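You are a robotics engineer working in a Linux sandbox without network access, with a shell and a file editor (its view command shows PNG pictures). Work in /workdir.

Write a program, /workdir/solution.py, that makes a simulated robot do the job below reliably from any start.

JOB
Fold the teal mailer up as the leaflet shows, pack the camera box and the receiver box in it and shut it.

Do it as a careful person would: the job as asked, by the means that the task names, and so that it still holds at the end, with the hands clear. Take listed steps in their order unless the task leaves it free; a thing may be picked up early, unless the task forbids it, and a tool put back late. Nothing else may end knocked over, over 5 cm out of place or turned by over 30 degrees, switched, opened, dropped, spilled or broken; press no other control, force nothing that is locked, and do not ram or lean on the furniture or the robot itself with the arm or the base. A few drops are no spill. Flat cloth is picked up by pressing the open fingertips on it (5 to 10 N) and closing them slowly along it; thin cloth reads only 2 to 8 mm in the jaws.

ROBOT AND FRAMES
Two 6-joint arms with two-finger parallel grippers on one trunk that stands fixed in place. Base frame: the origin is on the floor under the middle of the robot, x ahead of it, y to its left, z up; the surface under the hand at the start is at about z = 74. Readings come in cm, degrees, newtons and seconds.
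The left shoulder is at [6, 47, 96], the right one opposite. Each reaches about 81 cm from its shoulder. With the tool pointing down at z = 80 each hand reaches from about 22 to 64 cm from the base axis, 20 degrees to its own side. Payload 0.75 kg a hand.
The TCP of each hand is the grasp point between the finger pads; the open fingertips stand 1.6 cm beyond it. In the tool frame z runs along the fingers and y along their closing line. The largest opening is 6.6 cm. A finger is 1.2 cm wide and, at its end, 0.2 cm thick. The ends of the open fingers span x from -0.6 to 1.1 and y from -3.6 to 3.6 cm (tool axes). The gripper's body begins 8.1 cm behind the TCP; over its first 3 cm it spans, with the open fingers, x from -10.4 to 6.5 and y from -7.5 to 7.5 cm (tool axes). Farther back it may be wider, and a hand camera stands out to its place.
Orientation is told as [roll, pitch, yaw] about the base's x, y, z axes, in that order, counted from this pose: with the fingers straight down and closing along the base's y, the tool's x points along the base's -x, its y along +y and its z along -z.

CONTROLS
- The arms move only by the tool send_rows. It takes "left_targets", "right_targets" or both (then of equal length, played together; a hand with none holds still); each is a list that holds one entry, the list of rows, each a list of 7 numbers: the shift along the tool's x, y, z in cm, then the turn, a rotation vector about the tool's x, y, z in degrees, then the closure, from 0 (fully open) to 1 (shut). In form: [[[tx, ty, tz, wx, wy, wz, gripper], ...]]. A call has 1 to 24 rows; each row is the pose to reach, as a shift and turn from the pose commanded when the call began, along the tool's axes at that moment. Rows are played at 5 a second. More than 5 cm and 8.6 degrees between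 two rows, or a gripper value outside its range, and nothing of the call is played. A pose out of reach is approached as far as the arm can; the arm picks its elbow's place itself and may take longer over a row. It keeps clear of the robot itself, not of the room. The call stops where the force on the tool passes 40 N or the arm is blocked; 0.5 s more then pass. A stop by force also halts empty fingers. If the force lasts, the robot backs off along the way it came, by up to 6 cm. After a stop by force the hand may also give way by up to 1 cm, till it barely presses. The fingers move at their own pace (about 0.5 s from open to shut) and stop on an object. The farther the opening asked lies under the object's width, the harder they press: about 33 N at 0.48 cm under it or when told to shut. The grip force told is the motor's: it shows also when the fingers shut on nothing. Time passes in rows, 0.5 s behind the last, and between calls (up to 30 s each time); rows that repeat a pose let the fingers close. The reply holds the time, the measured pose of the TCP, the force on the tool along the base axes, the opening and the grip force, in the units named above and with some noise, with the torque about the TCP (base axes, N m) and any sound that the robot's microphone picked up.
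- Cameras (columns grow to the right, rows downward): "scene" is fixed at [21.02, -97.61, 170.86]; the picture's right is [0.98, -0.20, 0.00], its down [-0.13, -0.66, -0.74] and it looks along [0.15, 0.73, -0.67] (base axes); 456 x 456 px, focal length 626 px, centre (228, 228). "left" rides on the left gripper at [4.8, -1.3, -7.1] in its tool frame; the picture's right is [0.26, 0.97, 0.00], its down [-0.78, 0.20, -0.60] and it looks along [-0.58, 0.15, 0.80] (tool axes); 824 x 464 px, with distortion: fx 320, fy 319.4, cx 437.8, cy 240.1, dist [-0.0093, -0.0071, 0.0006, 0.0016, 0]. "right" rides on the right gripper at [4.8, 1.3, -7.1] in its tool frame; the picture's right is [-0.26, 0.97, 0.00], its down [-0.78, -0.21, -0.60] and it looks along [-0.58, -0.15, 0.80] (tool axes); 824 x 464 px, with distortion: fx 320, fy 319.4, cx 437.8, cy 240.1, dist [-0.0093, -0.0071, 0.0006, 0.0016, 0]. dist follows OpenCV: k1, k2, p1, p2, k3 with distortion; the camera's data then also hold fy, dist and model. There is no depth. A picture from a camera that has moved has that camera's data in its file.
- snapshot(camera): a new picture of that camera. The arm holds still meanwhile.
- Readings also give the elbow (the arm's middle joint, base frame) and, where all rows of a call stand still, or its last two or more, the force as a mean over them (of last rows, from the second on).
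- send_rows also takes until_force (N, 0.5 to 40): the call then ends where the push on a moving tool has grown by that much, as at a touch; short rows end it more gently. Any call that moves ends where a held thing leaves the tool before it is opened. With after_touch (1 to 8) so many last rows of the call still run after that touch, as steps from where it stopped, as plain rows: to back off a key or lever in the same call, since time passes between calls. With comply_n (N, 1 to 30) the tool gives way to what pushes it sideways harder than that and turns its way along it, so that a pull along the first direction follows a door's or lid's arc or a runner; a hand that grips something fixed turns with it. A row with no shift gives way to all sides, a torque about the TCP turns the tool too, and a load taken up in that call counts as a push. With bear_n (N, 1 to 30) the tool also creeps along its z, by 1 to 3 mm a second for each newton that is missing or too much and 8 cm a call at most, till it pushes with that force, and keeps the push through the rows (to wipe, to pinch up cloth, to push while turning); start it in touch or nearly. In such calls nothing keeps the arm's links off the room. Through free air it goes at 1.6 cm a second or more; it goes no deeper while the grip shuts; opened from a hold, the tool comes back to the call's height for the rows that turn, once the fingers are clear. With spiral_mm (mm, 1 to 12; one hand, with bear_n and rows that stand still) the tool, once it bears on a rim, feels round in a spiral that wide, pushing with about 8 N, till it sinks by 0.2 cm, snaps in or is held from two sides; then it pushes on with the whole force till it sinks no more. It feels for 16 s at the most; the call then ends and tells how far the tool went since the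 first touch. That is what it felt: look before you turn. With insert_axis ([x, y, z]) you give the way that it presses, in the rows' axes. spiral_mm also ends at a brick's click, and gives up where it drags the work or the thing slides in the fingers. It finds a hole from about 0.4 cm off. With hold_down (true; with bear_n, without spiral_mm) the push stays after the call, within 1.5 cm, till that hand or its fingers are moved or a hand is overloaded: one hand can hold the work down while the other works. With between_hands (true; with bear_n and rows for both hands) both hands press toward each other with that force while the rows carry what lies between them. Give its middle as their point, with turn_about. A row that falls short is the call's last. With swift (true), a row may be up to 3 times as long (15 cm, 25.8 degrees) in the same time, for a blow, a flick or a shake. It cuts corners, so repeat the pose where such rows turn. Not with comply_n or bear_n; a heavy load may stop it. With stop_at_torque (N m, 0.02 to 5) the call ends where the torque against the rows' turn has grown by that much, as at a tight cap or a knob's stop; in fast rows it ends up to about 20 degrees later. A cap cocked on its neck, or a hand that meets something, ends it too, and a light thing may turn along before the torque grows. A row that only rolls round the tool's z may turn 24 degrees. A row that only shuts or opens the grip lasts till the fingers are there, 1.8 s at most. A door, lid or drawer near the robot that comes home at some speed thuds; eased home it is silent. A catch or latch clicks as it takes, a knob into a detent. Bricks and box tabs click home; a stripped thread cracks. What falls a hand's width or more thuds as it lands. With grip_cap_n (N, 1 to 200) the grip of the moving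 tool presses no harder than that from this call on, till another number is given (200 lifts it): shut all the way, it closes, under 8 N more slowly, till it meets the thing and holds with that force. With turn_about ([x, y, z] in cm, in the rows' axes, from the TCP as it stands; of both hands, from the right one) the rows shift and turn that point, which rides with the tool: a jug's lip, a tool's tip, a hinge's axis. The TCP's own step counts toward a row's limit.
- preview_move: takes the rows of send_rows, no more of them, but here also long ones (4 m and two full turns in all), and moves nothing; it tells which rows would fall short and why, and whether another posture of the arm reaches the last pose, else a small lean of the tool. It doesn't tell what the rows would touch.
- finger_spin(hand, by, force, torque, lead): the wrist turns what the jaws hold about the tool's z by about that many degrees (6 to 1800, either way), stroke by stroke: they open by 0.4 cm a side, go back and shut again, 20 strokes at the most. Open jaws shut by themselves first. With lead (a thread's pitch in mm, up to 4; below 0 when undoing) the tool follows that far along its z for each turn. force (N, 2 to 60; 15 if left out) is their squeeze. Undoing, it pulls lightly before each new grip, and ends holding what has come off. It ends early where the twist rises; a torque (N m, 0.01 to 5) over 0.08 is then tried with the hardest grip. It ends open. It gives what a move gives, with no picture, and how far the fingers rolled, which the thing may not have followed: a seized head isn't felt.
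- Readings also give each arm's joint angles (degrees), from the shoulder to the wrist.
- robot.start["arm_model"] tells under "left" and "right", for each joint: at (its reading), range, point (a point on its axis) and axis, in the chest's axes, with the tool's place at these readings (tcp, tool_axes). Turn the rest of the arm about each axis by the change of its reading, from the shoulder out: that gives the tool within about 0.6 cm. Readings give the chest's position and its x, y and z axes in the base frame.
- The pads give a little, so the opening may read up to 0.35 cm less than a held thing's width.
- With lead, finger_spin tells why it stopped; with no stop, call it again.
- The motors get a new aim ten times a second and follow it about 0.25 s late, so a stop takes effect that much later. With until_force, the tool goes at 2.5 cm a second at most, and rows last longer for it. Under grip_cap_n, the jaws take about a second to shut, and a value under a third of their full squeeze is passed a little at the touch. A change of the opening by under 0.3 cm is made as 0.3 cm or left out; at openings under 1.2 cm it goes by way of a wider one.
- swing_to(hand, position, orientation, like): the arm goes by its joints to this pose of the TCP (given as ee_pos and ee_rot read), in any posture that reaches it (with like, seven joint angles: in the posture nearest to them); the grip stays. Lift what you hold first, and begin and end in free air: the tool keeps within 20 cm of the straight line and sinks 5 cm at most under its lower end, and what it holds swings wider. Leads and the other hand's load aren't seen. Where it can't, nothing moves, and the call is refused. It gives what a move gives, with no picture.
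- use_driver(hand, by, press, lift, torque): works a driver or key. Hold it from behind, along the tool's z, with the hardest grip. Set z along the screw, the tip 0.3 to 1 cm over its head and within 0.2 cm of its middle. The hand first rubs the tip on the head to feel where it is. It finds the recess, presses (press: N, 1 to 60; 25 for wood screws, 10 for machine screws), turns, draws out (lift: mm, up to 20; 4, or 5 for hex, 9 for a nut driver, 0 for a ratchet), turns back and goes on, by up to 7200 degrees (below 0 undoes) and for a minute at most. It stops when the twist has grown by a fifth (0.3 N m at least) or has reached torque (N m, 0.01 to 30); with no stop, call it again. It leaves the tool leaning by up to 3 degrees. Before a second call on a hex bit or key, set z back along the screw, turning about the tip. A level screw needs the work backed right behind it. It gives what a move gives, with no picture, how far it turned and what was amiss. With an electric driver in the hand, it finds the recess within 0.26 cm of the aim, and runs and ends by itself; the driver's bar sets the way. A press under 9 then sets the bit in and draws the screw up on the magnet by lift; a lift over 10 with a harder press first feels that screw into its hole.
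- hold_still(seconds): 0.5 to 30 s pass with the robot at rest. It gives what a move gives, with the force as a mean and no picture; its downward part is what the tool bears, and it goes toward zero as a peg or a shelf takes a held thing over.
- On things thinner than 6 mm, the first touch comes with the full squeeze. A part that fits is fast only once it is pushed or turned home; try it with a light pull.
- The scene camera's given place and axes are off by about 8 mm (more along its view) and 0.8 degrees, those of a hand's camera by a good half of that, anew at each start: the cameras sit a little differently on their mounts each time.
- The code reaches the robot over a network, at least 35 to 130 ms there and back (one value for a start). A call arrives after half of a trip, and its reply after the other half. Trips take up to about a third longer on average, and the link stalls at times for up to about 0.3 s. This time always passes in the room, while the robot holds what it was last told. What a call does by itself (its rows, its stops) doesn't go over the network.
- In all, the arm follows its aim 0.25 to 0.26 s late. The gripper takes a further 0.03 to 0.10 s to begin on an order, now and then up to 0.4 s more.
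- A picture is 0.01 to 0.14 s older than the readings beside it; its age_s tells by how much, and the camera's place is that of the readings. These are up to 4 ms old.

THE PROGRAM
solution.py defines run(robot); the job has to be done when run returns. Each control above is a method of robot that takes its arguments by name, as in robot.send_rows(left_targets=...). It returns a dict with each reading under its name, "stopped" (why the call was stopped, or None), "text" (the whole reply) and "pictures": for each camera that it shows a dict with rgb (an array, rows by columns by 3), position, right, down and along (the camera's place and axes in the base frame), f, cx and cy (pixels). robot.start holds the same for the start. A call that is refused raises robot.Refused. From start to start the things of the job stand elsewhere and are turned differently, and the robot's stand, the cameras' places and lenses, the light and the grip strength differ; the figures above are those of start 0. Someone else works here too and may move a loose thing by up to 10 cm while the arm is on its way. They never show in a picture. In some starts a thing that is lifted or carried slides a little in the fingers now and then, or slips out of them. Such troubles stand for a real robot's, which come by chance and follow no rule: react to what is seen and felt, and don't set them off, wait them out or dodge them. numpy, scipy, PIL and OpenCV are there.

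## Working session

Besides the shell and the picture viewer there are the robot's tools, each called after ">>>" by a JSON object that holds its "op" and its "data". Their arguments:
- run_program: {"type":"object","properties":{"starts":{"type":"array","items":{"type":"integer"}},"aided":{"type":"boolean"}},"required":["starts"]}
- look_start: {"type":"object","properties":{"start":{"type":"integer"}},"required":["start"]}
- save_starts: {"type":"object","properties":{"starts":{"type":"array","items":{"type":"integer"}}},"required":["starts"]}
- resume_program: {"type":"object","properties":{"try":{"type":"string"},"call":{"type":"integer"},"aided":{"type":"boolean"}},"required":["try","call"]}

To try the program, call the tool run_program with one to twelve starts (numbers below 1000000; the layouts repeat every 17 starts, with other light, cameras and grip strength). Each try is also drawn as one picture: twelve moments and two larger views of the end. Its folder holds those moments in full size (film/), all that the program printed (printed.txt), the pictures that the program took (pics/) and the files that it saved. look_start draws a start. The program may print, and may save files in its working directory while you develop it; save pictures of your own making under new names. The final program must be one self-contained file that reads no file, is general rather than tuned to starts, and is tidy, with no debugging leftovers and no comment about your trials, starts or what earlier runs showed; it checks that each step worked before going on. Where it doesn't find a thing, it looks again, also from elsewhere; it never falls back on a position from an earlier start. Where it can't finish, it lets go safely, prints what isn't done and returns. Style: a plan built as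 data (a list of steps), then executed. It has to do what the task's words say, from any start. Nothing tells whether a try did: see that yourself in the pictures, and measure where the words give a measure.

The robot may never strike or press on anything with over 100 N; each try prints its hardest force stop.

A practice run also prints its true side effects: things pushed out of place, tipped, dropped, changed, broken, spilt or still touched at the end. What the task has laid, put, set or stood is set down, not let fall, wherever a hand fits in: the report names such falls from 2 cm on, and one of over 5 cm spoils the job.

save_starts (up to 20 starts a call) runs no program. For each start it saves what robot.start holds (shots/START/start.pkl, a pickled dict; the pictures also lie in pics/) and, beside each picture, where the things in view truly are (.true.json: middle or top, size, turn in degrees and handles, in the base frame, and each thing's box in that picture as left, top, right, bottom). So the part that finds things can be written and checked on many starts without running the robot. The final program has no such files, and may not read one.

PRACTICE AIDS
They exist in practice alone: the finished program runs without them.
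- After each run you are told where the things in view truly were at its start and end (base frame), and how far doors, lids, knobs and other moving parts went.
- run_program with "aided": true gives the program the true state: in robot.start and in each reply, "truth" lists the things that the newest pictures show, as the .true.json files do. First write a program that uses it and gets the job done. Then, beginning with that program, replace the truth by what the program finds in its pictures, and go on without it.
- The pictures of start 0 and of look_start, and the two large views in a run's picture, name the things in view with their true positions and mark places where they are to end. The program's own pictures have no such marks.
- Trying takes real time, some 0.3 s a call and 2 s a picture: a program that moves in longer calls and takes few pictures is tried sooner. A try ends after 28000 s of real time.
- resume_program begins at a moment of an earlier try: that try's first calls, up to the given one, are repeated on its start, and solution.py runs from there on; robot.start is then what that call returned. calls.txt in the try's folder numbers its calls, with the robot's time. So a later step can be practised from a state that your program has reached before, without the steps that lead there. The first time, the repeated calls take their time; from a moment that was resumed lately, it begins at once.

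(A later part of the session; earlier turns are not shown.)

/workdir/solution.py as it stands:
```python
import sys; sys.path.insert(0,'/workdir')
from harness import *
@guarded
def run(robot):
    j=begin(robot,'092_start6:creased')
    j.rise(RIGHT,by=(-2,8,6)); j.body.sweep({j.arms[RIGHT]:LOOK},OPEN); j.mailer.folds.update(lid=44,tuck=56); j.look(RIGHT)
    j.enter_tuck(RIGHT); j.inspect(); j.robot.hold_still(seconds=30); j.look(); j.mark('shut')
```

```bash
cd /workdir && cat src/d_job.py src/e_fold.py
```

```text
# ------------------------------------------------------------------------- moving and looking

REST = vec(25, -30, 122, 0, 88, 0)
LOOK = vec(48, -10, 105, 0, 68, 0)
SURVEY = [vec(21, 26, 95, 21, 61, -116), vec(17, 16, 130, 80, 63, -43), vec(57, -10, 135, -50, 40, -12),
          vec(62, 44, 57, -11, 84, 33), vec(69, 27, 81, -15, 57, 113), vec(46, 5, 113, 2, 66, -29)]


def goal(point, axes, opening=None, tip=TIP, push=(0, 0, 0)):
    return Goal(np.array(point, float), axes, opening, np.array(tip, float), np.array(push, float))


def lowest_tip(axes, y=0.0):
    """The end of the fingertip at `y` on the closing line that touches the table first."""
    return TIP + vec(-0.5 * np.clip(axes[2, 0] / 0.05, -1, 1), y, 0)


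class Worker:
    """Moves and looks.  Goals are written for the left hand in the mailer frame, and are
    mirrored for the right hand."""

    def __init__(self, robot):
        self.robot, self.body = robot, Body(robot)
        self.arms = self.body.arms
        self.mailer = self.scene_error = None

    def placed(self, side, local):
        mirror, axes = np.diag([1.0, side, 1.0]), self.mailer.axes
        return Goal(self.mailer.to_base(mirror @ local.point), axes @ mirror @ local.axes @ mirror,
                    local.opening, mirror @ local.tip, axes @ mirror @ local.push)

    def both(self, plans, **options):
        self.body.move({self.arms[side]: [self.placed(side, g) for g in goals] for side, goals in plans.items()},
                       **options)

    def go(self, side, *goals, **options):
        self.both({side: goals}, **options)

    def tip_at(self, side, tip=TIP):
        mirror = vec(1, side, 1)
        return mirror * self.mailer.from_base(self.arms[side].at(mirror * tip))

    def approach(self, goals, above=6.0):
        """Bring each hand in `goals` through free air over its goal, and down to it exactly."""
        targets = {self.arms[side]: self.placed(side, local) for side, local in goals.items()}
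        opening = next(iter(goals.values())).opening
        self.body.sweep({arm: arm.solve(g.point + above * EZ - g.axes @ g.tip, g.axes)
                         for arm, g in targets.items()}, opening)
        self.body.move({arm: [g] for arm, g in targets.items()}, dwell=1)
        self.body.settle(*targets)

    def rise(self, *sides, by=(0, 0, 7), opening=None):
        """Ease off any push, then move the hands by a step in the mailer frame."""
        eased = {self.arms[side]: self.arms[side].aimed()._replace(push=np.zeros(3)) for side in sides}
        self.body.move({arm: [g, g._replace(point=g.point + self.mailer.axes @ (vec(1, arm.side, 1) * by),
                                            opening=opening)] for arm, g in eased.items()})

    def rest(self, *sides):
        self.body.sweep({self.arms[side]: REST for side in sides or self.arms})

    def hand_view(self, side):
        arm = self.arms[side]
        return View(self.robot.snapshot(camera=arm.name)["pictures"][arm.name], arm)

    def scene_view(self):
        view = View(self.robot.snapshot(camera="scene")["pictures"]["scene"])
        if self.scene_error is not None:
            view.origin, view.axes = view.moved(self.scene_error)
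        return view

    def look(self, *sides, unsure=()):
        """Update the mailer's state from the hand cameras, as the hands stand."""
        self.robot.hold_still(seconds=0.5)
        self.views = [self.hand_view(side) for side in sides or self.arms]
        self.mailer, support = track(self.views, self.mailer, unsure)
        return support

    def inspect(self, unsure=()):
        """Draw both hands back and look at the mailer from either side."""
        self.body.sweep({arm: LOOK for arm in self.arms.values()}, OPEN)
        return self.look(unsure=unsure)

    def survey(self):
        """Find the flat blank, and use it as the target to calibrate arms and cameras."""
        for arm in self.arms.values():
            self.body.anchor(arm)
        self.rest()
        self.mailer = Mailer(find_blank(self.scene_view())[0])
        shots = {}
        for side, arm in self.arms.items():
            shots[arm] = []
            for joints in SURVEY:
                self.body.sweep({arm: joints}, OPEN)
                self.robot.hold_still(seconds=0.5)
                view = self.hand_view(side)
                rough = Mailer(find_blank(view, self.mailer.place, 6, 10)[0])
                shots[arm].append((view, locate_camera(view, rough)[1]))
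            self.rest(side)
        error = calibrate(shots, self.mailer)
        self.scene_error = locate_camera(self.scene_view(), self.mailer)[0]
        return error


# ------------------------------------------------------------------------------------ folding

WALL_FOLDS = {
    "back": (1, -32, ((0, 70, 105, 140), (58, 14, -35, -76)), (8.4, 5, tool(-90, 15, -90)), (0, 18.5, tool(-90, 18, -90))),
    "front": (-1, 38, ((0, 15, 30, 50, 75, 100, 125, 145, 162), (73, 78, 75, 60, 30, -5, -25, -42, -50)),
              (-8.4, 5, tool(-90, 15, -90)), (0, 18.5, tool(-90, 18, -90))),
}
ENDS = {"back": 1, "front": -1}
EAR_PUSH = {-45: (-108, 52, 0), 20: (-100, 52, 0), 90: (-78, 52, 0), 145: (-70, 54, -10)}
EAR_GRIPS = {"back": {90: (35, 90)}, "front": {0: (0, -90), 55: (-18, -90), 105: (-18, -90), 143: (3, -90)}}
INNER_PUSH = {82: (60, -0.8, -80, 20), 108: (80, -0.4, -78, 25), 160: (84, 0.3, -77, 35), 180: (72, 0.3, -77, 35)}
HOOK = tool(-90, 10, -90)
FAR_SIDE = (0, 18.5, tool(-90, 15, 0), 12, OPEN)
ON_FLOOR = (-1.5, 5.3, tool(0, 10, 180))


class Folder(Worker):

    def press(self, goals, force=10, opening=0):
        """Pin the card to the table with the fingertips, at (x, y, axes) for each side."""
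        down = {side: goal((x, y, CARD), axes, opening, lowest_tip(axes)) for side, (x, y, axes) in goals.items()}
        self.approach({side: g._replace(point=g.point + 1.2 * EZ) for side, g in down.items()})
        self.body.move({self.arms[side]: [self.placed(side, g), self.placed(side, g._replace(push=-force * EZ))]
                        for side, g in down.items()}, step=0.5)

    def hook(self, side, x, y, length, angle, force=9, axes=HOOK):
        """Raise a flap that lies flat with its edge at y, while the other hand holds the blank: set
        a fingertip on the table, push it against the edge and follow the edge's arc."""
        pad = lowest_tip(axes, np.sign(axes[1, 1]) * OPEN / 2)
        edge = vec(x, y, 0.05)

        def at(point, push=(0, 0, 0)):
            return goal(point, axes, OPEN, pad, push)

        start = edge + 0.6 * EY
        self.approach({side: at(start + EZ)})
        self.go(side, at(start), at(start, -3 * EZ), step=0.4, dwell=1)
        edge[2] = self.tip_at(side, pad)[2]
        self.go(side, at(edge, -2 * EZ - force * EY), at(edge, -force * EY), step=0.15, dwell=2)
        self.note("at", side, pad)
        self.go(side, *[at(edge + length * (rx(a) @ EY - EY), -force * rx(a) @ EY)
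                        for a in np.arange(angle, 0, -17 / length)[::-1]])
        self.note("arc", side, pad)

    def slide(self, place, spot=(-2.5, 13.5), force=8, twist=10):
        """Pin both outer walls and slide the blank to a new place."""
        def upright(side):
            reach = self.mailer.to_base((spot[0], side * spot[1], 0)) - self.arms[side].shoulder
            lean = np.degrees(np.arcsin(np.clip((np.hypot(*reach[:2]) - 53) / 20, 0, 0.7)))
            return tool(side * (bearing(reach) - self.mailer.place[2]), lean, side * bearing(reach) + twist)

        self.press({side: (*spot, upright(side)) for side in self.arms}, force)
        start, paths = self.mailer.place.copy(), {side: [] for side in self.arms}
        way = np.array(place) - start
        for share in np.linspace(0, 1, 3 + int(max(np.hypot(*way[:2]) / 0.7, abs(way[2]) / 2.5))):
            self.mailer.place = start + share * way
            for side, path in paths.items():
                axes = upright(side)
                path.append(self.placed(side, goal((*spot, CARD), axes, 0, lowest_tip(axes), -force * EZ)))
        for path in paths.values():
            for k in range(1, len(path)):
                heading = path[k].point - path[k - 1].point
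                path[k] = path[k]._replace(push=path[k].push + 0.6 * force * heading / (np.linalg.norm(heading) + 0.01))
        self.body.move({self.arms[side]: path for side, path in paths.items()}, dwell=1)
        self.note("slid", LEFT), self.note("slid", RIGHT)
        self.rise(LEFT, RIGHT)

    def hold(self, side, x, y, axes, force=12, opening=0):
        self.press({side: (x, y, axes)}, force, opening)

    def fold_wall(self, side, wall):
        """Pinch an ear of the front or back wall and crease the wall far over by it, so that it
        springs back to upright."""
        end, slant, ear_path, holder, steady = WALL_FOLDS[wall]
        hinge = vec(5.65 * end, 0, CARD / 2)

        def pinching(angle, opening=0.0, back=0.0):
            self.mailer.folds.update({wall: min(angle, 147), (wall + " ear", side): np.interp(angle, *ear_path)})
            ear = ry(-end * angle) @ rx(np.interp(angle, *ear_path))
            axes = ear @ rz(slant) @ tool(-90, 90, -90)
            point = hinge + ry(-end * angle) @ vec(3 * end, 9, 0) + 2.2 * ear[:, 1]
            return goal(point - back * axes[:, 2], axes, opening, TIP + max(opening - 0.8, 0) / 2 * EY)

        self.hold(-side, *holder)
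        self.hook(side, 8.4 * end, 14.15, 5.15, 45)
        self.rise(side, by=(0, 2.5, 0))
        jaws = pinching(0, OPEN)
        pad = lowest_tip(jaws.axes, OPEN / 2)
        self.go(side, goal((8.8 * end, 15.3, 1.5), jaws.axes, OPEN, pad), goal((8.8 * end, 15.3, 0.35), jaws.axes, OPEN, pad), dwell=1)
        self.note("low", side, pad)
        self.go(side, goal((8.8 * end, 11.7, 0.35), jaws.axes, OPEN, pad), step=0.5)
        self.note("in", side, pad)
        self.mailer.folds[wall + " ear", side] = ear_path[1][0]
        self.go(side, jaws, step=0.5, dwell=1)
        self.note("open", side, pad)
        assert self.robot.m is None or self.robot.A.get('LFe' if end < 0 else 'LBe', 50) > 30
        self.go(side, pinching(0, 0.8), pinching(0), step=0.4, dwell=2)
        self.note("shut", side)
        self.rise(-side)
        self.hold(-side, *steady, force=8)

        for stop in (45, 90, 135, 160):
            self.go(side, *[pinching(a) for a in range(int(stop - 40 if stop < 150 else 140), stop + 1, 5)], dwell=1)
            self.note("up %d" % stop, side)
        self.robot.hold_still(seconds=30)
        self.note("held", side)
        self.go(side, *[pinching(a) for a in range(155, 94, -5)], dwell=1)
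        self.note("back", side)
        self.go(side, pinching(95)._replace(opening=2.5), pinching(90, back=7)._replace(opening=2.5))
        self.note("off", side)
        self.rise(-side)

    def on_ear(self, side, wall, wall_angle, angle, reach, height):
        """A point on a standing ear, and the ear's axes."""
        end = ENDS[wall]
        standing = ry(-end * wall_angle)
        ear = standing @ rx(angle)
        return vec(5.65 * end, 0, CARD / 2) + standing @ vec(height * end, 9, 0) + reach * ear[:, 1], ear

    def push_ear(self, side, wall="back", most=145):
        """Push an ear far round with the shut fingers, so that it springs back to square."""
        def pushing(angle, back=0.0):
            self.mailer.folds[wall + " ear", side] = max(angle, rests)
            point, ear = self.on_ear(side, wall, self.mailer.folds[wall], angle, 4.0, 1.7)
            axes = tool(*between(EAR_PUSH, angle))
            return goal(point - 0.5 * ear[:, 2] - back * axes[:, 2], axes, 0)

        rests = self.mailer.folds[wall + " ear", side]
        first = min(rests, 60) - 35
        self.approach({side: pushing(first, 5)}, above=1.5)
        last = first
        for stop in (40, 90, most):
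            self.go(side, *[pushing(a) for a in np.arange(stop, last - 1, -10)[::-1]], dwell=1)
            self.note("ear %d" % stop, side)
            last = stop
        self.robot.hold_still(seconds=8)
        rests = 86
        self.go(side, *[pushing(a) for a in range(most - 10, 59, -10)], pushing(60, 6))
        self.note("off")

    def square_ear(self, side, wall, most=90):
        """Pinch a standing ear, crease it by turning the hand, and leave it square with its wall upright."""
        def pinching(wall_angle, angle, opening=0.0, back=0.0):
            self.mailer.folds.update({wall: wall_angle, (wall + " ear", side): angle})
            point, ear = self.on_ear(side, wall, wall_angle, angle, 3.2, 3.6)
            lean, spin = between(EAR_GRIPS[wall], angle)
            axes = ear @ rz(ENDS[wall] * (lean - 90)) @ tool(-90, 90, spin)
            return goal(point - back * axes[:, 2], axes, opening)

        standing, first = self.mailer.folds[wall], self.mailer.folds[wall + " ear", side]
        self.approach({side: pinching(standing, first, 5, 4)}, above=3)
        self.go(side, pinching(standing, first, 5), pinching(standing, first, 0.8), pinching(standing, first), step=1, dwell=2)
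        self.note("shut", side)
        if most > 90:
            self.go(side, *[pinching(86, a) for a in np.arange(most, first, -10)[::-1]], dwell=1)
            self.note("over", side)
            self.robot.hold_still(seconds=8)
            self.go(side, *[pinching(86, a) for a in range(most - 10, 90, -10)])
        self.go(side, pinching(93, 92), dwell=2)
        self.note("square", side)
        self.go(side, pinching(92, 92, 2), pinching(88, 88, 2.5, 6))
        self.note("off")

    def on_wall(self, side, outer, top, inner, reach):
        """The point on the inner wall's face at `reach` from its crease, with the wall so bent."""
        self.mailer.folds.update({("outer", side): outer, ("top", side): top, ("inner", side): inner})
        return (vec(0, 9.33, CARD / 2) + rx(outer) @ (6.3 * EY + rx(top) @ (0.67 * EY + rx(inner) @ vec(0, reach, -CARD / 2))))[1:]

    def roll_wall(self, side):
        """Raise a side wall and bend its inner half over the ears, while the other hand holds the floor.
        The finger pushes close to the creases, so that the narrow top of the wall turns first."""
        def scoop(y, z, push=(0, 0, 0), opening=OPEN):
            high = np.clip((z - 2) / 5, 0, 1)
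            return goal((ON_FLOOR[0] - 2.3 * high, y, z), tool(-90 + 5 * high, 46 + 8 * high, 90), opening, TIP - opening / 2 * EY, push)

        self.hook(side, ON_FLOOR[0], 22.43, 6.8, 35, 10, tool(-90, 10, 90))
        self.rise(side, by=(0, 3, 0))
        self.on_wall(side, 0, 4, 6, 0)
        self.approach({side: scoop(23.8, 0.7)}, above=3)
        self.note("off", side)
        self.go(side, scoop(23.6, 0.1, -2 * EZ), scoop(21.4, 0.1, -2 * EZ), step=0.4, dwell=1)
        self.note("under", side, TIP - OPEN / 2 * EY)
        for point in ((19.8, 0.2), (19.3, 2.3), (18.3, 4.6)):
            self.go(side, scoop(*point), step=0.6, dwell=1)
            self.note("lift", side, TIP - OPEN / 2 * EY)
        for bent, push in (((30, 8, 20, 3.2), 2), ((50, 5, 18, 2.3), 2), ((72, 3, 16, 1.6), 3), ((90, 3, 16, 1.3), 3),
                           ((90, 20, 22, 1.3), 6), ((90, 40, 22, 1.4), 6), ((90, 52, 22, 1.8), 5), ((90, 60, 22, 2.4), 4)):
            self.go(side, scoop(*self.on_wall(side, *bent), push * rx(sum(bent[:3])) @ EZ), step=0.6, dwell=1)
            self.note("bend", side, TIP - OPEN / 2 * EY)
        self.go(side, scoop(*self.on_wall(side, *bent), push * rx(sum(bent[:3])) @ EZ, 0), step=0.6, dwell=3)
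        self.note("shut", side)

    def lock_wall(self, side):
        """Push the inner wall home with the far hand, and press the ridge down until the tabs click."""
        def pushing(bend, reach=5.2, push=0, down=0):
            top, x, heading, lean = between(INNER_PUSH, bend)
            y, z = self.on_wall(side, 90, top, bend - top, reach)
            return goal((x, -y, z), tool(heading, lean, 180 + heading), 0, push=(0, -push, -down))

        def backing(y, z, inward=0, down=0):
            return goal((0.8, y, z), tool(-85, 62, -40), 4.6, TIP + (-0.5, 2.3, 0), (0, -inward, -down))

        clicks = self.body.clicks
        self.rise(-side, by=(0, 0.5, 10))
        over = pushing(82, 4.6)
        self.go(-side, over._replace(point=over.point + 1.5 * EZ), over, pushing(95, 4.9), pushing(108), step=1, dwell=1)
        self.note("over", -side)
        self.rise(side, by=(0, 9, 3))
        self.note("left", side)
        self.approach({side: backing(14, 5.3)}, above=2)
        self.go(side, backing(9.5, 5.3), step=0.7, dwell=1)
        self.note("back", side)
        self.go(-side, *[pushing(bend) for bend in range(110, 151, 10)], step=0.7, dwell=1)
        self.note("push", -side)
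        for bend, force in ((163, 4), (171, 8), (177, 12), (180, 14)):
            self.both({-side: [pushing(bend, push=force, down=-force / 5)], side: [backing(9.5, 5.2, force, force / 5)]}, step=0.4, dwell=1)
            self.note("home", -side)
        for z, force in ((4.8, 4), (4.4, 10), (4.2, 15), (4.1, 20), (4.1, 25)):
            self.both({-side: [pushing(180, 9.6 - z, push=6, down=3)], side: [backing(9.5, z, 6, force)]}, step=0.4, dwell=2)
            self.note("press", side)
            if force >= 20 and self.body.clicks >= clicks + 2:
                break
        self.both({-side: [pushing(180, 5.4)], side: [backing(9.5, 5.2)]})
        self.both({-side: [pushing(160)], side: [backing(11, 6)]})
        self.note("off")
        self.rise(-side, by=(-1, 3, 9))
        self.rise(side, by=(0, 5, 5))
        self.note("clear")

    def note(self, *a):
        pass
```

```bash
cd /workdir && cat src/f_pack.py src/g_shut.py harness.py; cat runs/066_start6/solution.py runs/068_start6/solution.py
```

```text
# ------------------------------------------------------------------------------------ packing

# A box to pack: the hand on its side, its length, width and height, how far to that side it goes,
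# and the print on its top as rectangles (x0, x1, y0, y1, brightness against the table, yellowness).
Box = namedtuple("Box", "side size berth print")
BOXES = {
    "camera box": Box(LEFT, (5.8, 4.6, 2.0), 2.8, [
        (-2.9, 2.9, -2.3, 0.92, 1.0, 0.9), (-2.9, 2.9, 0.92, 2.3, 0.42, 0), (-2.6, 1.1, 1.35, 2.0, 0.75, 0),
        (-2.6, 2.4, -0.25, 0.25, 0.8, 0.75)]),
    "receiver box": Box(RIGHT, (7.2, 4.2, 1.9), 3.0, [
        (-3.6, 3.6, -2.1, 0.84, 1.35, 0), (-3.6, 3.6, 0.84, 2.1, 0.42, 0), (-3.2, 1.4, 1.15, 1.75, 0.85, 0),
        (-3.2, 3.0, -0.45, 0.45, 0.9, 0), (-3.2, 2.0, -1.5, -1.1, 1.15, 0)]),
}
SEEK = [vec(25, -12, 112, 0, 72, 0), vec(35, 5, 98, 0, 78, 70), vec(20, 10, 95, 0, 80, -60)]


def find_box(view, box, centre, radius, cell=0.15):
    """The place (x, y, yaw) within `radius` of `centre` where the view best shows the box's top,
    and the share of its print that is seen there."""
    def details(image):
        return cv2.GaussianBlur(image, (0, 0), 0.15 / cell) - cv2.GaussianBlur(image, (0, 0), 1.0 / cell)

    def square(half):
        span = np.arange(-int(half / cell), int(half / cell) + 1) * cell
        return np.stack(np.meshgrid(span, span, [0], indexing="ij"), -1)[:, :, 0]

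    x, y, _ = np.moveaxis(square(8), -1, 0)
    pattern = np.zeros((*x.shape, 2), np.float32)
    for x0, x1, y0, y1, brightness, yellowness in box.print:
        pattern[(x0 < x) & (x < x1) & (y0 < y) & (y < y1)] = np.log(brightness), yellowness
    pattern = details(pattern)[np.abs(x[:, 0]) < box.size[0] / 2 + 0.5][:, np.abs(y[0]) < box.size[1] / 2 + 0.5]
    marks = np.dstack([np.log(view.light + 5), (view.rgb[..., 1] - view.rgb[..., 2]).clip(0) / (view.light + 20)])
    grid, best = square(radius + 6), (-np.inf, None)
    for yaw in range(0, 180, 4):
        points = grid @ rz(yaw).T + vec(*centre[:2], TABLE + box.size[2])
        ground = details(sample(marks, view.project(points)))
        for turned in (pattern, pattern[::-1, ::-1]):
            scores = 1 - cv2.matchTemplate(ground, turned, cv2.TM_SQDIFF) / (pattern ** 2).sum()
            places = points[len(pattern) // 2:, pattern.shape[1] // 2:][:len(scores), :scores.shape[1]]
            scores[np.linalg.norm(places[..., :2] - centre[:2], axis=2) > radius] = -1
            if scores.max() > best[0]:
                best = scores.max(), vec(*places[np.unravel_index(scores.argmax(), scores.shape)][:2], yaw)
    return best[1], best[0]


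def box_grip(place, height, opening, push=0):
    """A grip across a box at (x, y, yaw), with the bulk of the hand away from the robot."""
    return goal((*place[:2], TABLE + height), tool(180 + wrap(place[2], 180), 12, 180), opening, push=-push * EZ)


class Packer(Folder):

    def pick(self, name):
        side, size, _ = BOXES[name]
        arm = self.arms[side]
        place = self.find_box(name)
        over = box_grip(place, 9, OPEN)
        self.body.sweep({arm: arm.solve(over.point - over.axes @ TIP, over.axes)}, OPEN)
        self.robot.hold_still(seconds=0.5)
        self.hand_view(side)
        self.body.move({arm: [box_grip(place, 3, OPEN)]}, dwell=1)
        self.body.settle(arm)
        self.body.move({arm: [box_grip(place, 0.45, OPEN), box_grip(place, 0.45, size[1] - 0.6)]}, step=1, dwell=4)
        self.note("grip", side)
        self.body.move({arm: [box_grip(place, 11, None)]})
        self.note("up", side)

    def pack(self, name):
        side, size, berth = BOXES[name]
        arm, axes = self.arms[side], tool(0, 12, 180)
        self.pick(name)
        self.approach({side: goal((-2, 26, 10), axes)}, above=1)
        self.note("gate", side)
        self.go(side, goal((-1, berth, 10), axes), goal((0.2, berth, 8), axes), dwell=1)
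        self.body.settle(arm)
        self.go(side, goal((0.2, berth, 2), axes), goal((0.2, berth, 0.75), axes, push=-2 * EZ), step=0.7, dwell=1)
        self.note("down", side)
        self.go(side, goal((0.2, berth, 0.75), axes, size[1] + 0.8), dwell=3)
        self.go(side, goal((0, berth, 4), axes), goal((-1.5, berth, 10), axes), goal((-4, 22, 12), axes))
        self.note("out", side)


# ----------------------------------------------------------------------------------- shutting

LID_HINGE = vec(5.65, 0, 6.45)


class Closer(Packer):

    def on_lid(self, lid, along, across=0.0):
        """A point on the lid when it is so far shut, and the lid's axes."""
        self.mailer.folds["lid"] = lid
        axes = ry(-90 - lid)
        return LID_HINGE + axes @ vec(along, across, 0), axes

    def enter_wings(self):
        """Pinch both wings, fold them in, and lead them by the lid into the tray."""
        def pinching(side, lid, angle, opening=0.0, back=0.0, thrust=0.0):
            self.mailer.folds["wing", side] = angle
            point, axes = self.on_lid(lid, 7.15 + 1.05 * side, 8.17)
            wing = axes @ rx(angle)
            hand = wing @ rz(10 - 2 * side) @ tool(180, 90, -90)
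            return goal(point + 2.5 * wing[:, 1] - back * hand[:, 2], hand, opening, push=-thrust * axes[:, 0])

        def pinch(*states, **options):
            plans = {LEFT: [], RIGHT: []}
            for state in states:
                for side, goals in plans.items():
                    goals.append(pinching(side, *state))
            self.both(plans, **options)
            self.note("wing %s" % (state,), LEFT), self.note("", RIGHT)

        self.approach({side: pinching(side, 0, 0, 3, 4) for side in self.arms}, above=2)
        pinch((0, 0, 3), (0, 0, 0.8), (0, 0), step=1, dwell=2)
        for stop in (48, 93):
            pinch(*[(0, a, 0, 0, 2) for a in range(stop - 40, stop + 1, 5)], dwell=1)
        for stop in (18, 38, 58):
            pinch(*[(a, 93, 0, 0, 3) for a in range(stop - 15, stop + 1, 5)], dwell=1)
        self.robot.hold_still(seconds=10)
        pinch(*[(a, 91, 0, 0, 2) for a in range(55, 39, -5)], dwell=1)
        pinch((40, 90, 1.2), dwell=2)
        pinch((38, 90, 1.2, 4.5), dwell=1)
        self.rise(LEFT, RIGHT, by=(-2, 8, 0))
        self.note("off")

    def on_tuck(self, lid, angle, reach, across):
        """A point on the tuck flap, and the flap's axes."""
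        self.mailer.folds["tuck"] = angle
        point, axes = self.on_lid(lid, 11.05, across)
        tuck = axes @ ry(-angle)
        return point + reach * tuck[:, 0], tuck

    def hold_ridge(self, side, force=13):
        down = goal((0.3, 8.95, 6.65), tool(-108, 26, -108), 0)
        self.approach({side: down._replace(point=down.point + (0, 0.4, 1.2))})
        self.go(side, down, down._replace(push=-force * vec(0.08, 0.28, 1)), step=0.5, dwell=1)
        self.note("ridge", side)

    def crease_tuck(self, side):
        """Pinch the tuck flap from the side and crease it, while the other hand holds the tray."""
        def pinching(angle, opening=0.0, back=0.0, thrust=0.0):
            point, tuck = self.on_tuck(lid, angle, 2.8, 6.5 + back)
            return goal(point, tuck @ tool(-90, 90, 90), opening, push=ry(-90 - lid) @ vec(-thrust, 0, 0))

        lid = self.mailer.folds["lid"]
        self.approach({side: pinching(0, 5, 4)}, above=0)
        self.go(side, pinching(0, 5), pinching(0, 0.8), pinching(0), step=1, dwell=2)
        self.note("shut", side)
        for first in (0, 54):
            self.go(side, *[pinching(a, thrust=2 + a / 30) for a in np.linspace(first, first + 54, 11)], dwell=1)
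            self.note("tuck", side), self.note("", -side)
        self.robot.hold_still(seconds=10)
        self.go(side, *[pinching(a) for a in range(100, 59, -5)], dwell=1)
        self.note("back", side)
        self.go(side, pinching(60, 1.5), pinching(60, 1.5, 5))
        self.note("out", side)

    def enter_tuck(self, side):
        """Straddle the lid's front corner: one finger folds the tuck flap under, and the other presses
        the lid down until it is shut."""
        def straddling(lid, angle, gap=0.0, folding=0.0, closing=0.0):
            face, tuck = self.on_tuck(lid, angle, 3.0, -1.5)
            top, axes = self.on_lid(lid, 8.3, -1.5)
            face, top = face - CARD / 2 * tuck[:, 2], top - (CARD / 2 + gap) * axes[:, 2]
            span = top - face
            hand = ry(-np.degrees(np.arctan2(span[2], span[0]))) @ tool(-90, 20, 0)
            return goal((face + top) / 2, hand, np.linalg.norm(span), lowest_tip(hand), folding * tuck[:, 2] + closing * axes[:, 2])

        def pressing(lid, force, lean):
            top, axes = self.on_lid(lid, 8.3, -1.5)
            hand = ry(-lean) @ tool(-90, 20, 0)
            return goal(top - CARD / 2 * axes[:, 2], hand, OPEN, lowest_tip(hand, OPEN / 2), force * axes[:, 2])

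        first = straddling(43, 58, 2.2)
        self.approach({side: first._replace(point=first.point + 1.5 * EZ)}, above=2)
        for state in ((43, 60, 2.2, 0.5), (44, 75, 1.5, 2), (46, 90, 0.7, 3, 0.5), (48, 105, 0, 4, 1.5), (52, 116, 0, 5, 2.5),
                      (57, 116, 0, 5, 3), (62, 115, 0, 5, 3), (69, 110, 0, 4, 3)):
            self.go(side, straddling(*state), step=0.3, dwell=1)
            self.note("push %d %d" % state[:2], side), self.note("", -side)
        self.go(side, pressing(70, 3, 20), step=0.4, dwell=1)
        self.note("off", side)
        for state in ((80, 4, 12), (90, 6, 8), (90, 14, 8)):
            self.go(side, pressing(*state), step=0.4, dwell=1)
            self.note("press", side)
        self.mark("pressed")
        self.robot.hold_still(seconds=30)
        self.rise(side)
        self.note("off")
        self.rise(-side, by=(0, 3, 6))

    def shift_tray(self, place):
        """Take the tray by a side wall and draw it to a new place."""
        def gripping(height, opening):
            return goal((-2, 9, height), tool(0, 8, 180), opening)

        side = LEFT if self.mailer.place[1] > 0 else RIGHT
        self.approach({side: gripping(8, 3.5)})
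        self.go(side, gripping(5, 3.5), gripping(5, 0.7), step=1, dwell=3)
        self.note("grip", side)
        self.mailer.place = vec(*place)
        self.go(side, gripping(5, 0.7), step=1, swing=3, dwell=1)
        self.go(side, gripping(5, 3), gripping(11, 3), step=1.5)
        self.note("shifted", side)
import pickle,sys,os,time,warnings,traceback
warnings.simplefilter('ignore')
import work
from work import *
np.set_printoptions(precision=2,suppress=True,linewidth=200)
Top=[c for c in vars(work).values() if isinstance(c,type) and issubclass(c,Worker)][-1]
def out(*a):
    with open('out.txt','a') as f: print(*a,file=f)
SH={'left outer wall':'Lo','left wall top':'Lt','left inner wall':'Li','right outer wall':'Ro','right wall top':'Rt','right inner wall':'Ri','left front ear':'LFe','right front ear':'RFe','left back ear':'LBe','right back ear':'RBe','front wall':'F','back wall':'B','lid':'Lid','tuck flap':'T','left lid wing':'Lw','right lid wing':'Rw'}
KEY={'F':'front','B':'back','Lid':'lid','T':'tuck'}
for p,s in (('L',1),('R',-1)): KEY.update({p+k:(n,s) for k,n in dict(o='outer',t='top',i='inner',Fe='front ear',Be='back ear',w='wing').items()})
SHORT={v:k for k,v in KEY.items()}
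KNOWN={'stops so far','stopped','text','clock','chest position','chest axes','truth','pictures'}|{h+'_'+k for h in ('left','right') for k in ('ee_pos','ee_rot','force','mean force','torque','gripper_width','finger_force','joint angles','elbow')}
class Proxy:
    def __init__(s,r): s.r=r; s.start=r.start; s.Refused=r.Refused; s.n=0; s.A={}; s.m=None; s.things={}; s.fresh=set(); s.see(r.start); s.job=None
    def see(s,r):
        s.clock=r.get('clock',0); s.fresh=set()
        for t in r.get('truth',[]):
            if t['name']=='teal mailer': s.m=t
            elif 'now' in t: s.A[SH[t['name'][12:]]]=t['now']; s.fresh.add(SH[t['name'][12:]])
            else: s.things[t['name']]=t
        if s.m:
            M=Mailer((*s.m['centre'][:2],s.m['yaw']+90)); T={SH[t['name'][12:]]:t for t in r.get('truth',[]) if 'now' in t}
            for w,e,C in (('B',1,('Lid','LBe','RBe')),('F',-1,('LFe','RFe'))):
                E=[]
                for c in C:
                    if w in s.fresh or c not in T or (E and 'Lid' in T and w=='B'): continue
                    p=M.from_base(T[c]['centre']); a=T[c]['now']
                    own=np.degrees(np.arctan2(5.5*sin(a),6.3+5.5*cos(a)) if c=='Lid' else np.arctan2(2.47*sin(a),3.06))
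                    E.append(np.degrees(np.arctan2(p[2]-.15,e*p[0]-5.65))-own)
                if E and abs(np.mean(E)-s.A.get(w,0))>2.5 and s.m['tilt']<1: s.A[w]=round(float(np.mean(E)),1)
    def __getattr__(s,k):
        def f(**kw):
            r=getattr(s.r,k)(**kw); s.n+=1; s.see(r)
            if k!="preview_move":
              for kk,v in r.items():
                if kk not in KNOWN and 'allow a turn' not in kk and v: out('   NOTE',s.n,kk,':',str(v)[:100])
            if r.get('stopped'): out('   STOP',s.n,r['stopped'])
            if k=='send_rows' and s.job:
                with open('log.pkl','ab') as f: pickle.dump(dict(n=s.n,clock=s.clock,A=dict(s.A),m=s.m,arms={a.name:(a.aim,a.slack,a.trim,a.push,np.delete(r[a.name+'_joint angles'],2),r[a.name+'_force'],a.name+'_targets' in kw) for a in s.job.arms.values()}),f)
            return r
        return f
class Dev(Top):
    last={}
    def note(s,tag,side=None,tip=None):
        p=s.robot; t=''
        if side:
            a=s.arms[side]; r=s.body.reply; M=vec(1,side,1); tip=TIP if tip is None else tip
            t='%s tip%s e%s F%s w%.2f/%.0f'%(a.name[0],np.round(s.tip_at(side,tip),1),np.round(M*(s.mailer.axes.T@(a.at()-a.aimed().point)),1),np.round(M*(s.mailer.axes.T@r[a.name+'_force'])).astype(int),r[a.name+'_gripper_width'],r[a.name+'_finger_force'])
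        now={k:round(v) for k,v in p.A.items()}
        if p.m: now['M']=(*p.m['centre'],p.m['yaw']+90,p.m['tilt'])
        out(p.n,tag,t,' '.join('%s=%s'%(k,str(v).replace(' ','')) for k,v in now.items() if v!=s.last.get(k,0))); s.last=now
    def truth(s):
        """aided: take the mailer's state from the truth"""
        p=s.robot
        if p.m is None: return
        new=vec(*p.m['centre'][:2],p.m['yaw']+90)
        if not hasattr(s,'dtruth'): s.dtruth=s.mailer.place-new
        if np.abs((new+s.dtruth-s.mailer.place)/[1,1,5]).max()>.12: s.mailer.place=new+s.dtruth
        for k,v in p.A.items(): s.mailer.folds[KEY[k]]=v
    def look(s,*sides,**k):
        before=Mailer(s.mailer.place,s.mailer.folds); t=time.process_time(); n=super().look(*sides,**k); p=s.robot
        pickle.dump(dict(mailer=before,k=k,A=dict(p.A),m=p.m,views=[(v.rgb.astype(np.uint8),v.lens,v.distortion,v.origin,v.axes) for v in s.views]),open('look_%d.pkl'%p.n,'wb'))
        tr='' if not p.m else np.round(s.mailer.place-vec(*p.m['centre'][:2],p.m['yaw']+90),1)
        out(p.n,'look',np.round(s.mailer.place,1),'d',tr,'n',n,' '.join('%s=%.0f/%.0f'%(SHORT[k],v,p.A.get(SHORT[k],-99)) for k,v in s.mailer.folds.items() if v),'%.1fs'%(time.process_time()-t))
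        return n
    def mark(s,name):
        s.views=None
        p=s.robot; s.robot=s.body.robot=None
        pickle.dump((s.__dict__,p.n,p.A,p.m,p.things),open('mark_%s.pkl'%name,'wb')); s.robot=s.body.robot=p
        out('MARK',name,'call',p.n,'t=%.0f'%p.clock,' '.join('%s=%.0f'%(k,p.A[k]) for k in SH.values() if abs(p.A.get(k,0))>=1.5))
def begin(robot,mark=None):
    p=Proxy(robot)
    if mark and (robot.start.get('clock',0)>1 or type(robot).__name__=='Fake'):
        run,name=mark.split(':'); j=Dev.__new__(Dev)
        j.__dict__,p.n,p.A,p.m,p.things=pickle.load(open('/workdir/runs/%s/mark_%s.pkl'%(run,name),'rb'))
        j.robot=j.body.robot=p; j.resumed=True; j.body.take(j.body.reply)
    else: j=Dev(p); j.resumed=False
    p.job=j
    if type(robot).__name__=='Fake': robot.attach(j)
    return j
def guarded(f):
    def run(robot):
        try: f(robot)
        except Exception as e:
            if type(robot).__name__=='Fake': raise
            out('EXC',repr(e)[:300],[(x.name,x.lineno) for x in traceback.extract_tb(e.__traceback__)][1:])
    return run
def readlog(f):
    L=[]
    with open(f,'rb') as h:
        while True:
            try: L.append(pickle.load(h))
            except EOFError: return L
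import sys; sys.path.insert(0,'/workdir')
from harness import *
@guarded
def run(robot):
    j=begin(robot,'031_start6:slid')
    j.inspect()
    j.fold_wall(LEFT,'back')
    j.inspect({'back':range(60,110,5),('back ear',1):range(-40,40,5),('back ear',-1):range(-40,40,5)}); j.mark('B')
    j.slide((41,0,0),twist=55); j.inspect({'back':range(60,110,5)})
    j.fold_wall(LEFT,'front')
    j.inspect({'front':range(60,110,5),('front ear',1):range(-30,40,5),('front ear',-1):range(-30,40,5)}); j.mark('F')
import sys; sys.path.insert(0,'/workdir')
from harness import *
@guarded
def run(robot):
    j=begin(robot,'066_start6:F')
    j.mailer.folds.update({'front':90,'back':82,('front ear',-1):-18})
    j.slide((37.5,0,0),twist=55); j.inspect(); j.mailer.folds.update({'front':88,'back':82})
    j.mark('FB')
    for side in (LEFT,RIGHT):
        j.hold(-side,*FAR_SIDE)
        j.square_ear(side,'front',143); j.rest(side); j.push_ear(side); j.square_ear(side,'back');  j.rest(side)
        j.rise(-side,by=(0,0,10)); j.rest(-side)
    j.inspect(); j.mark('ears')
```

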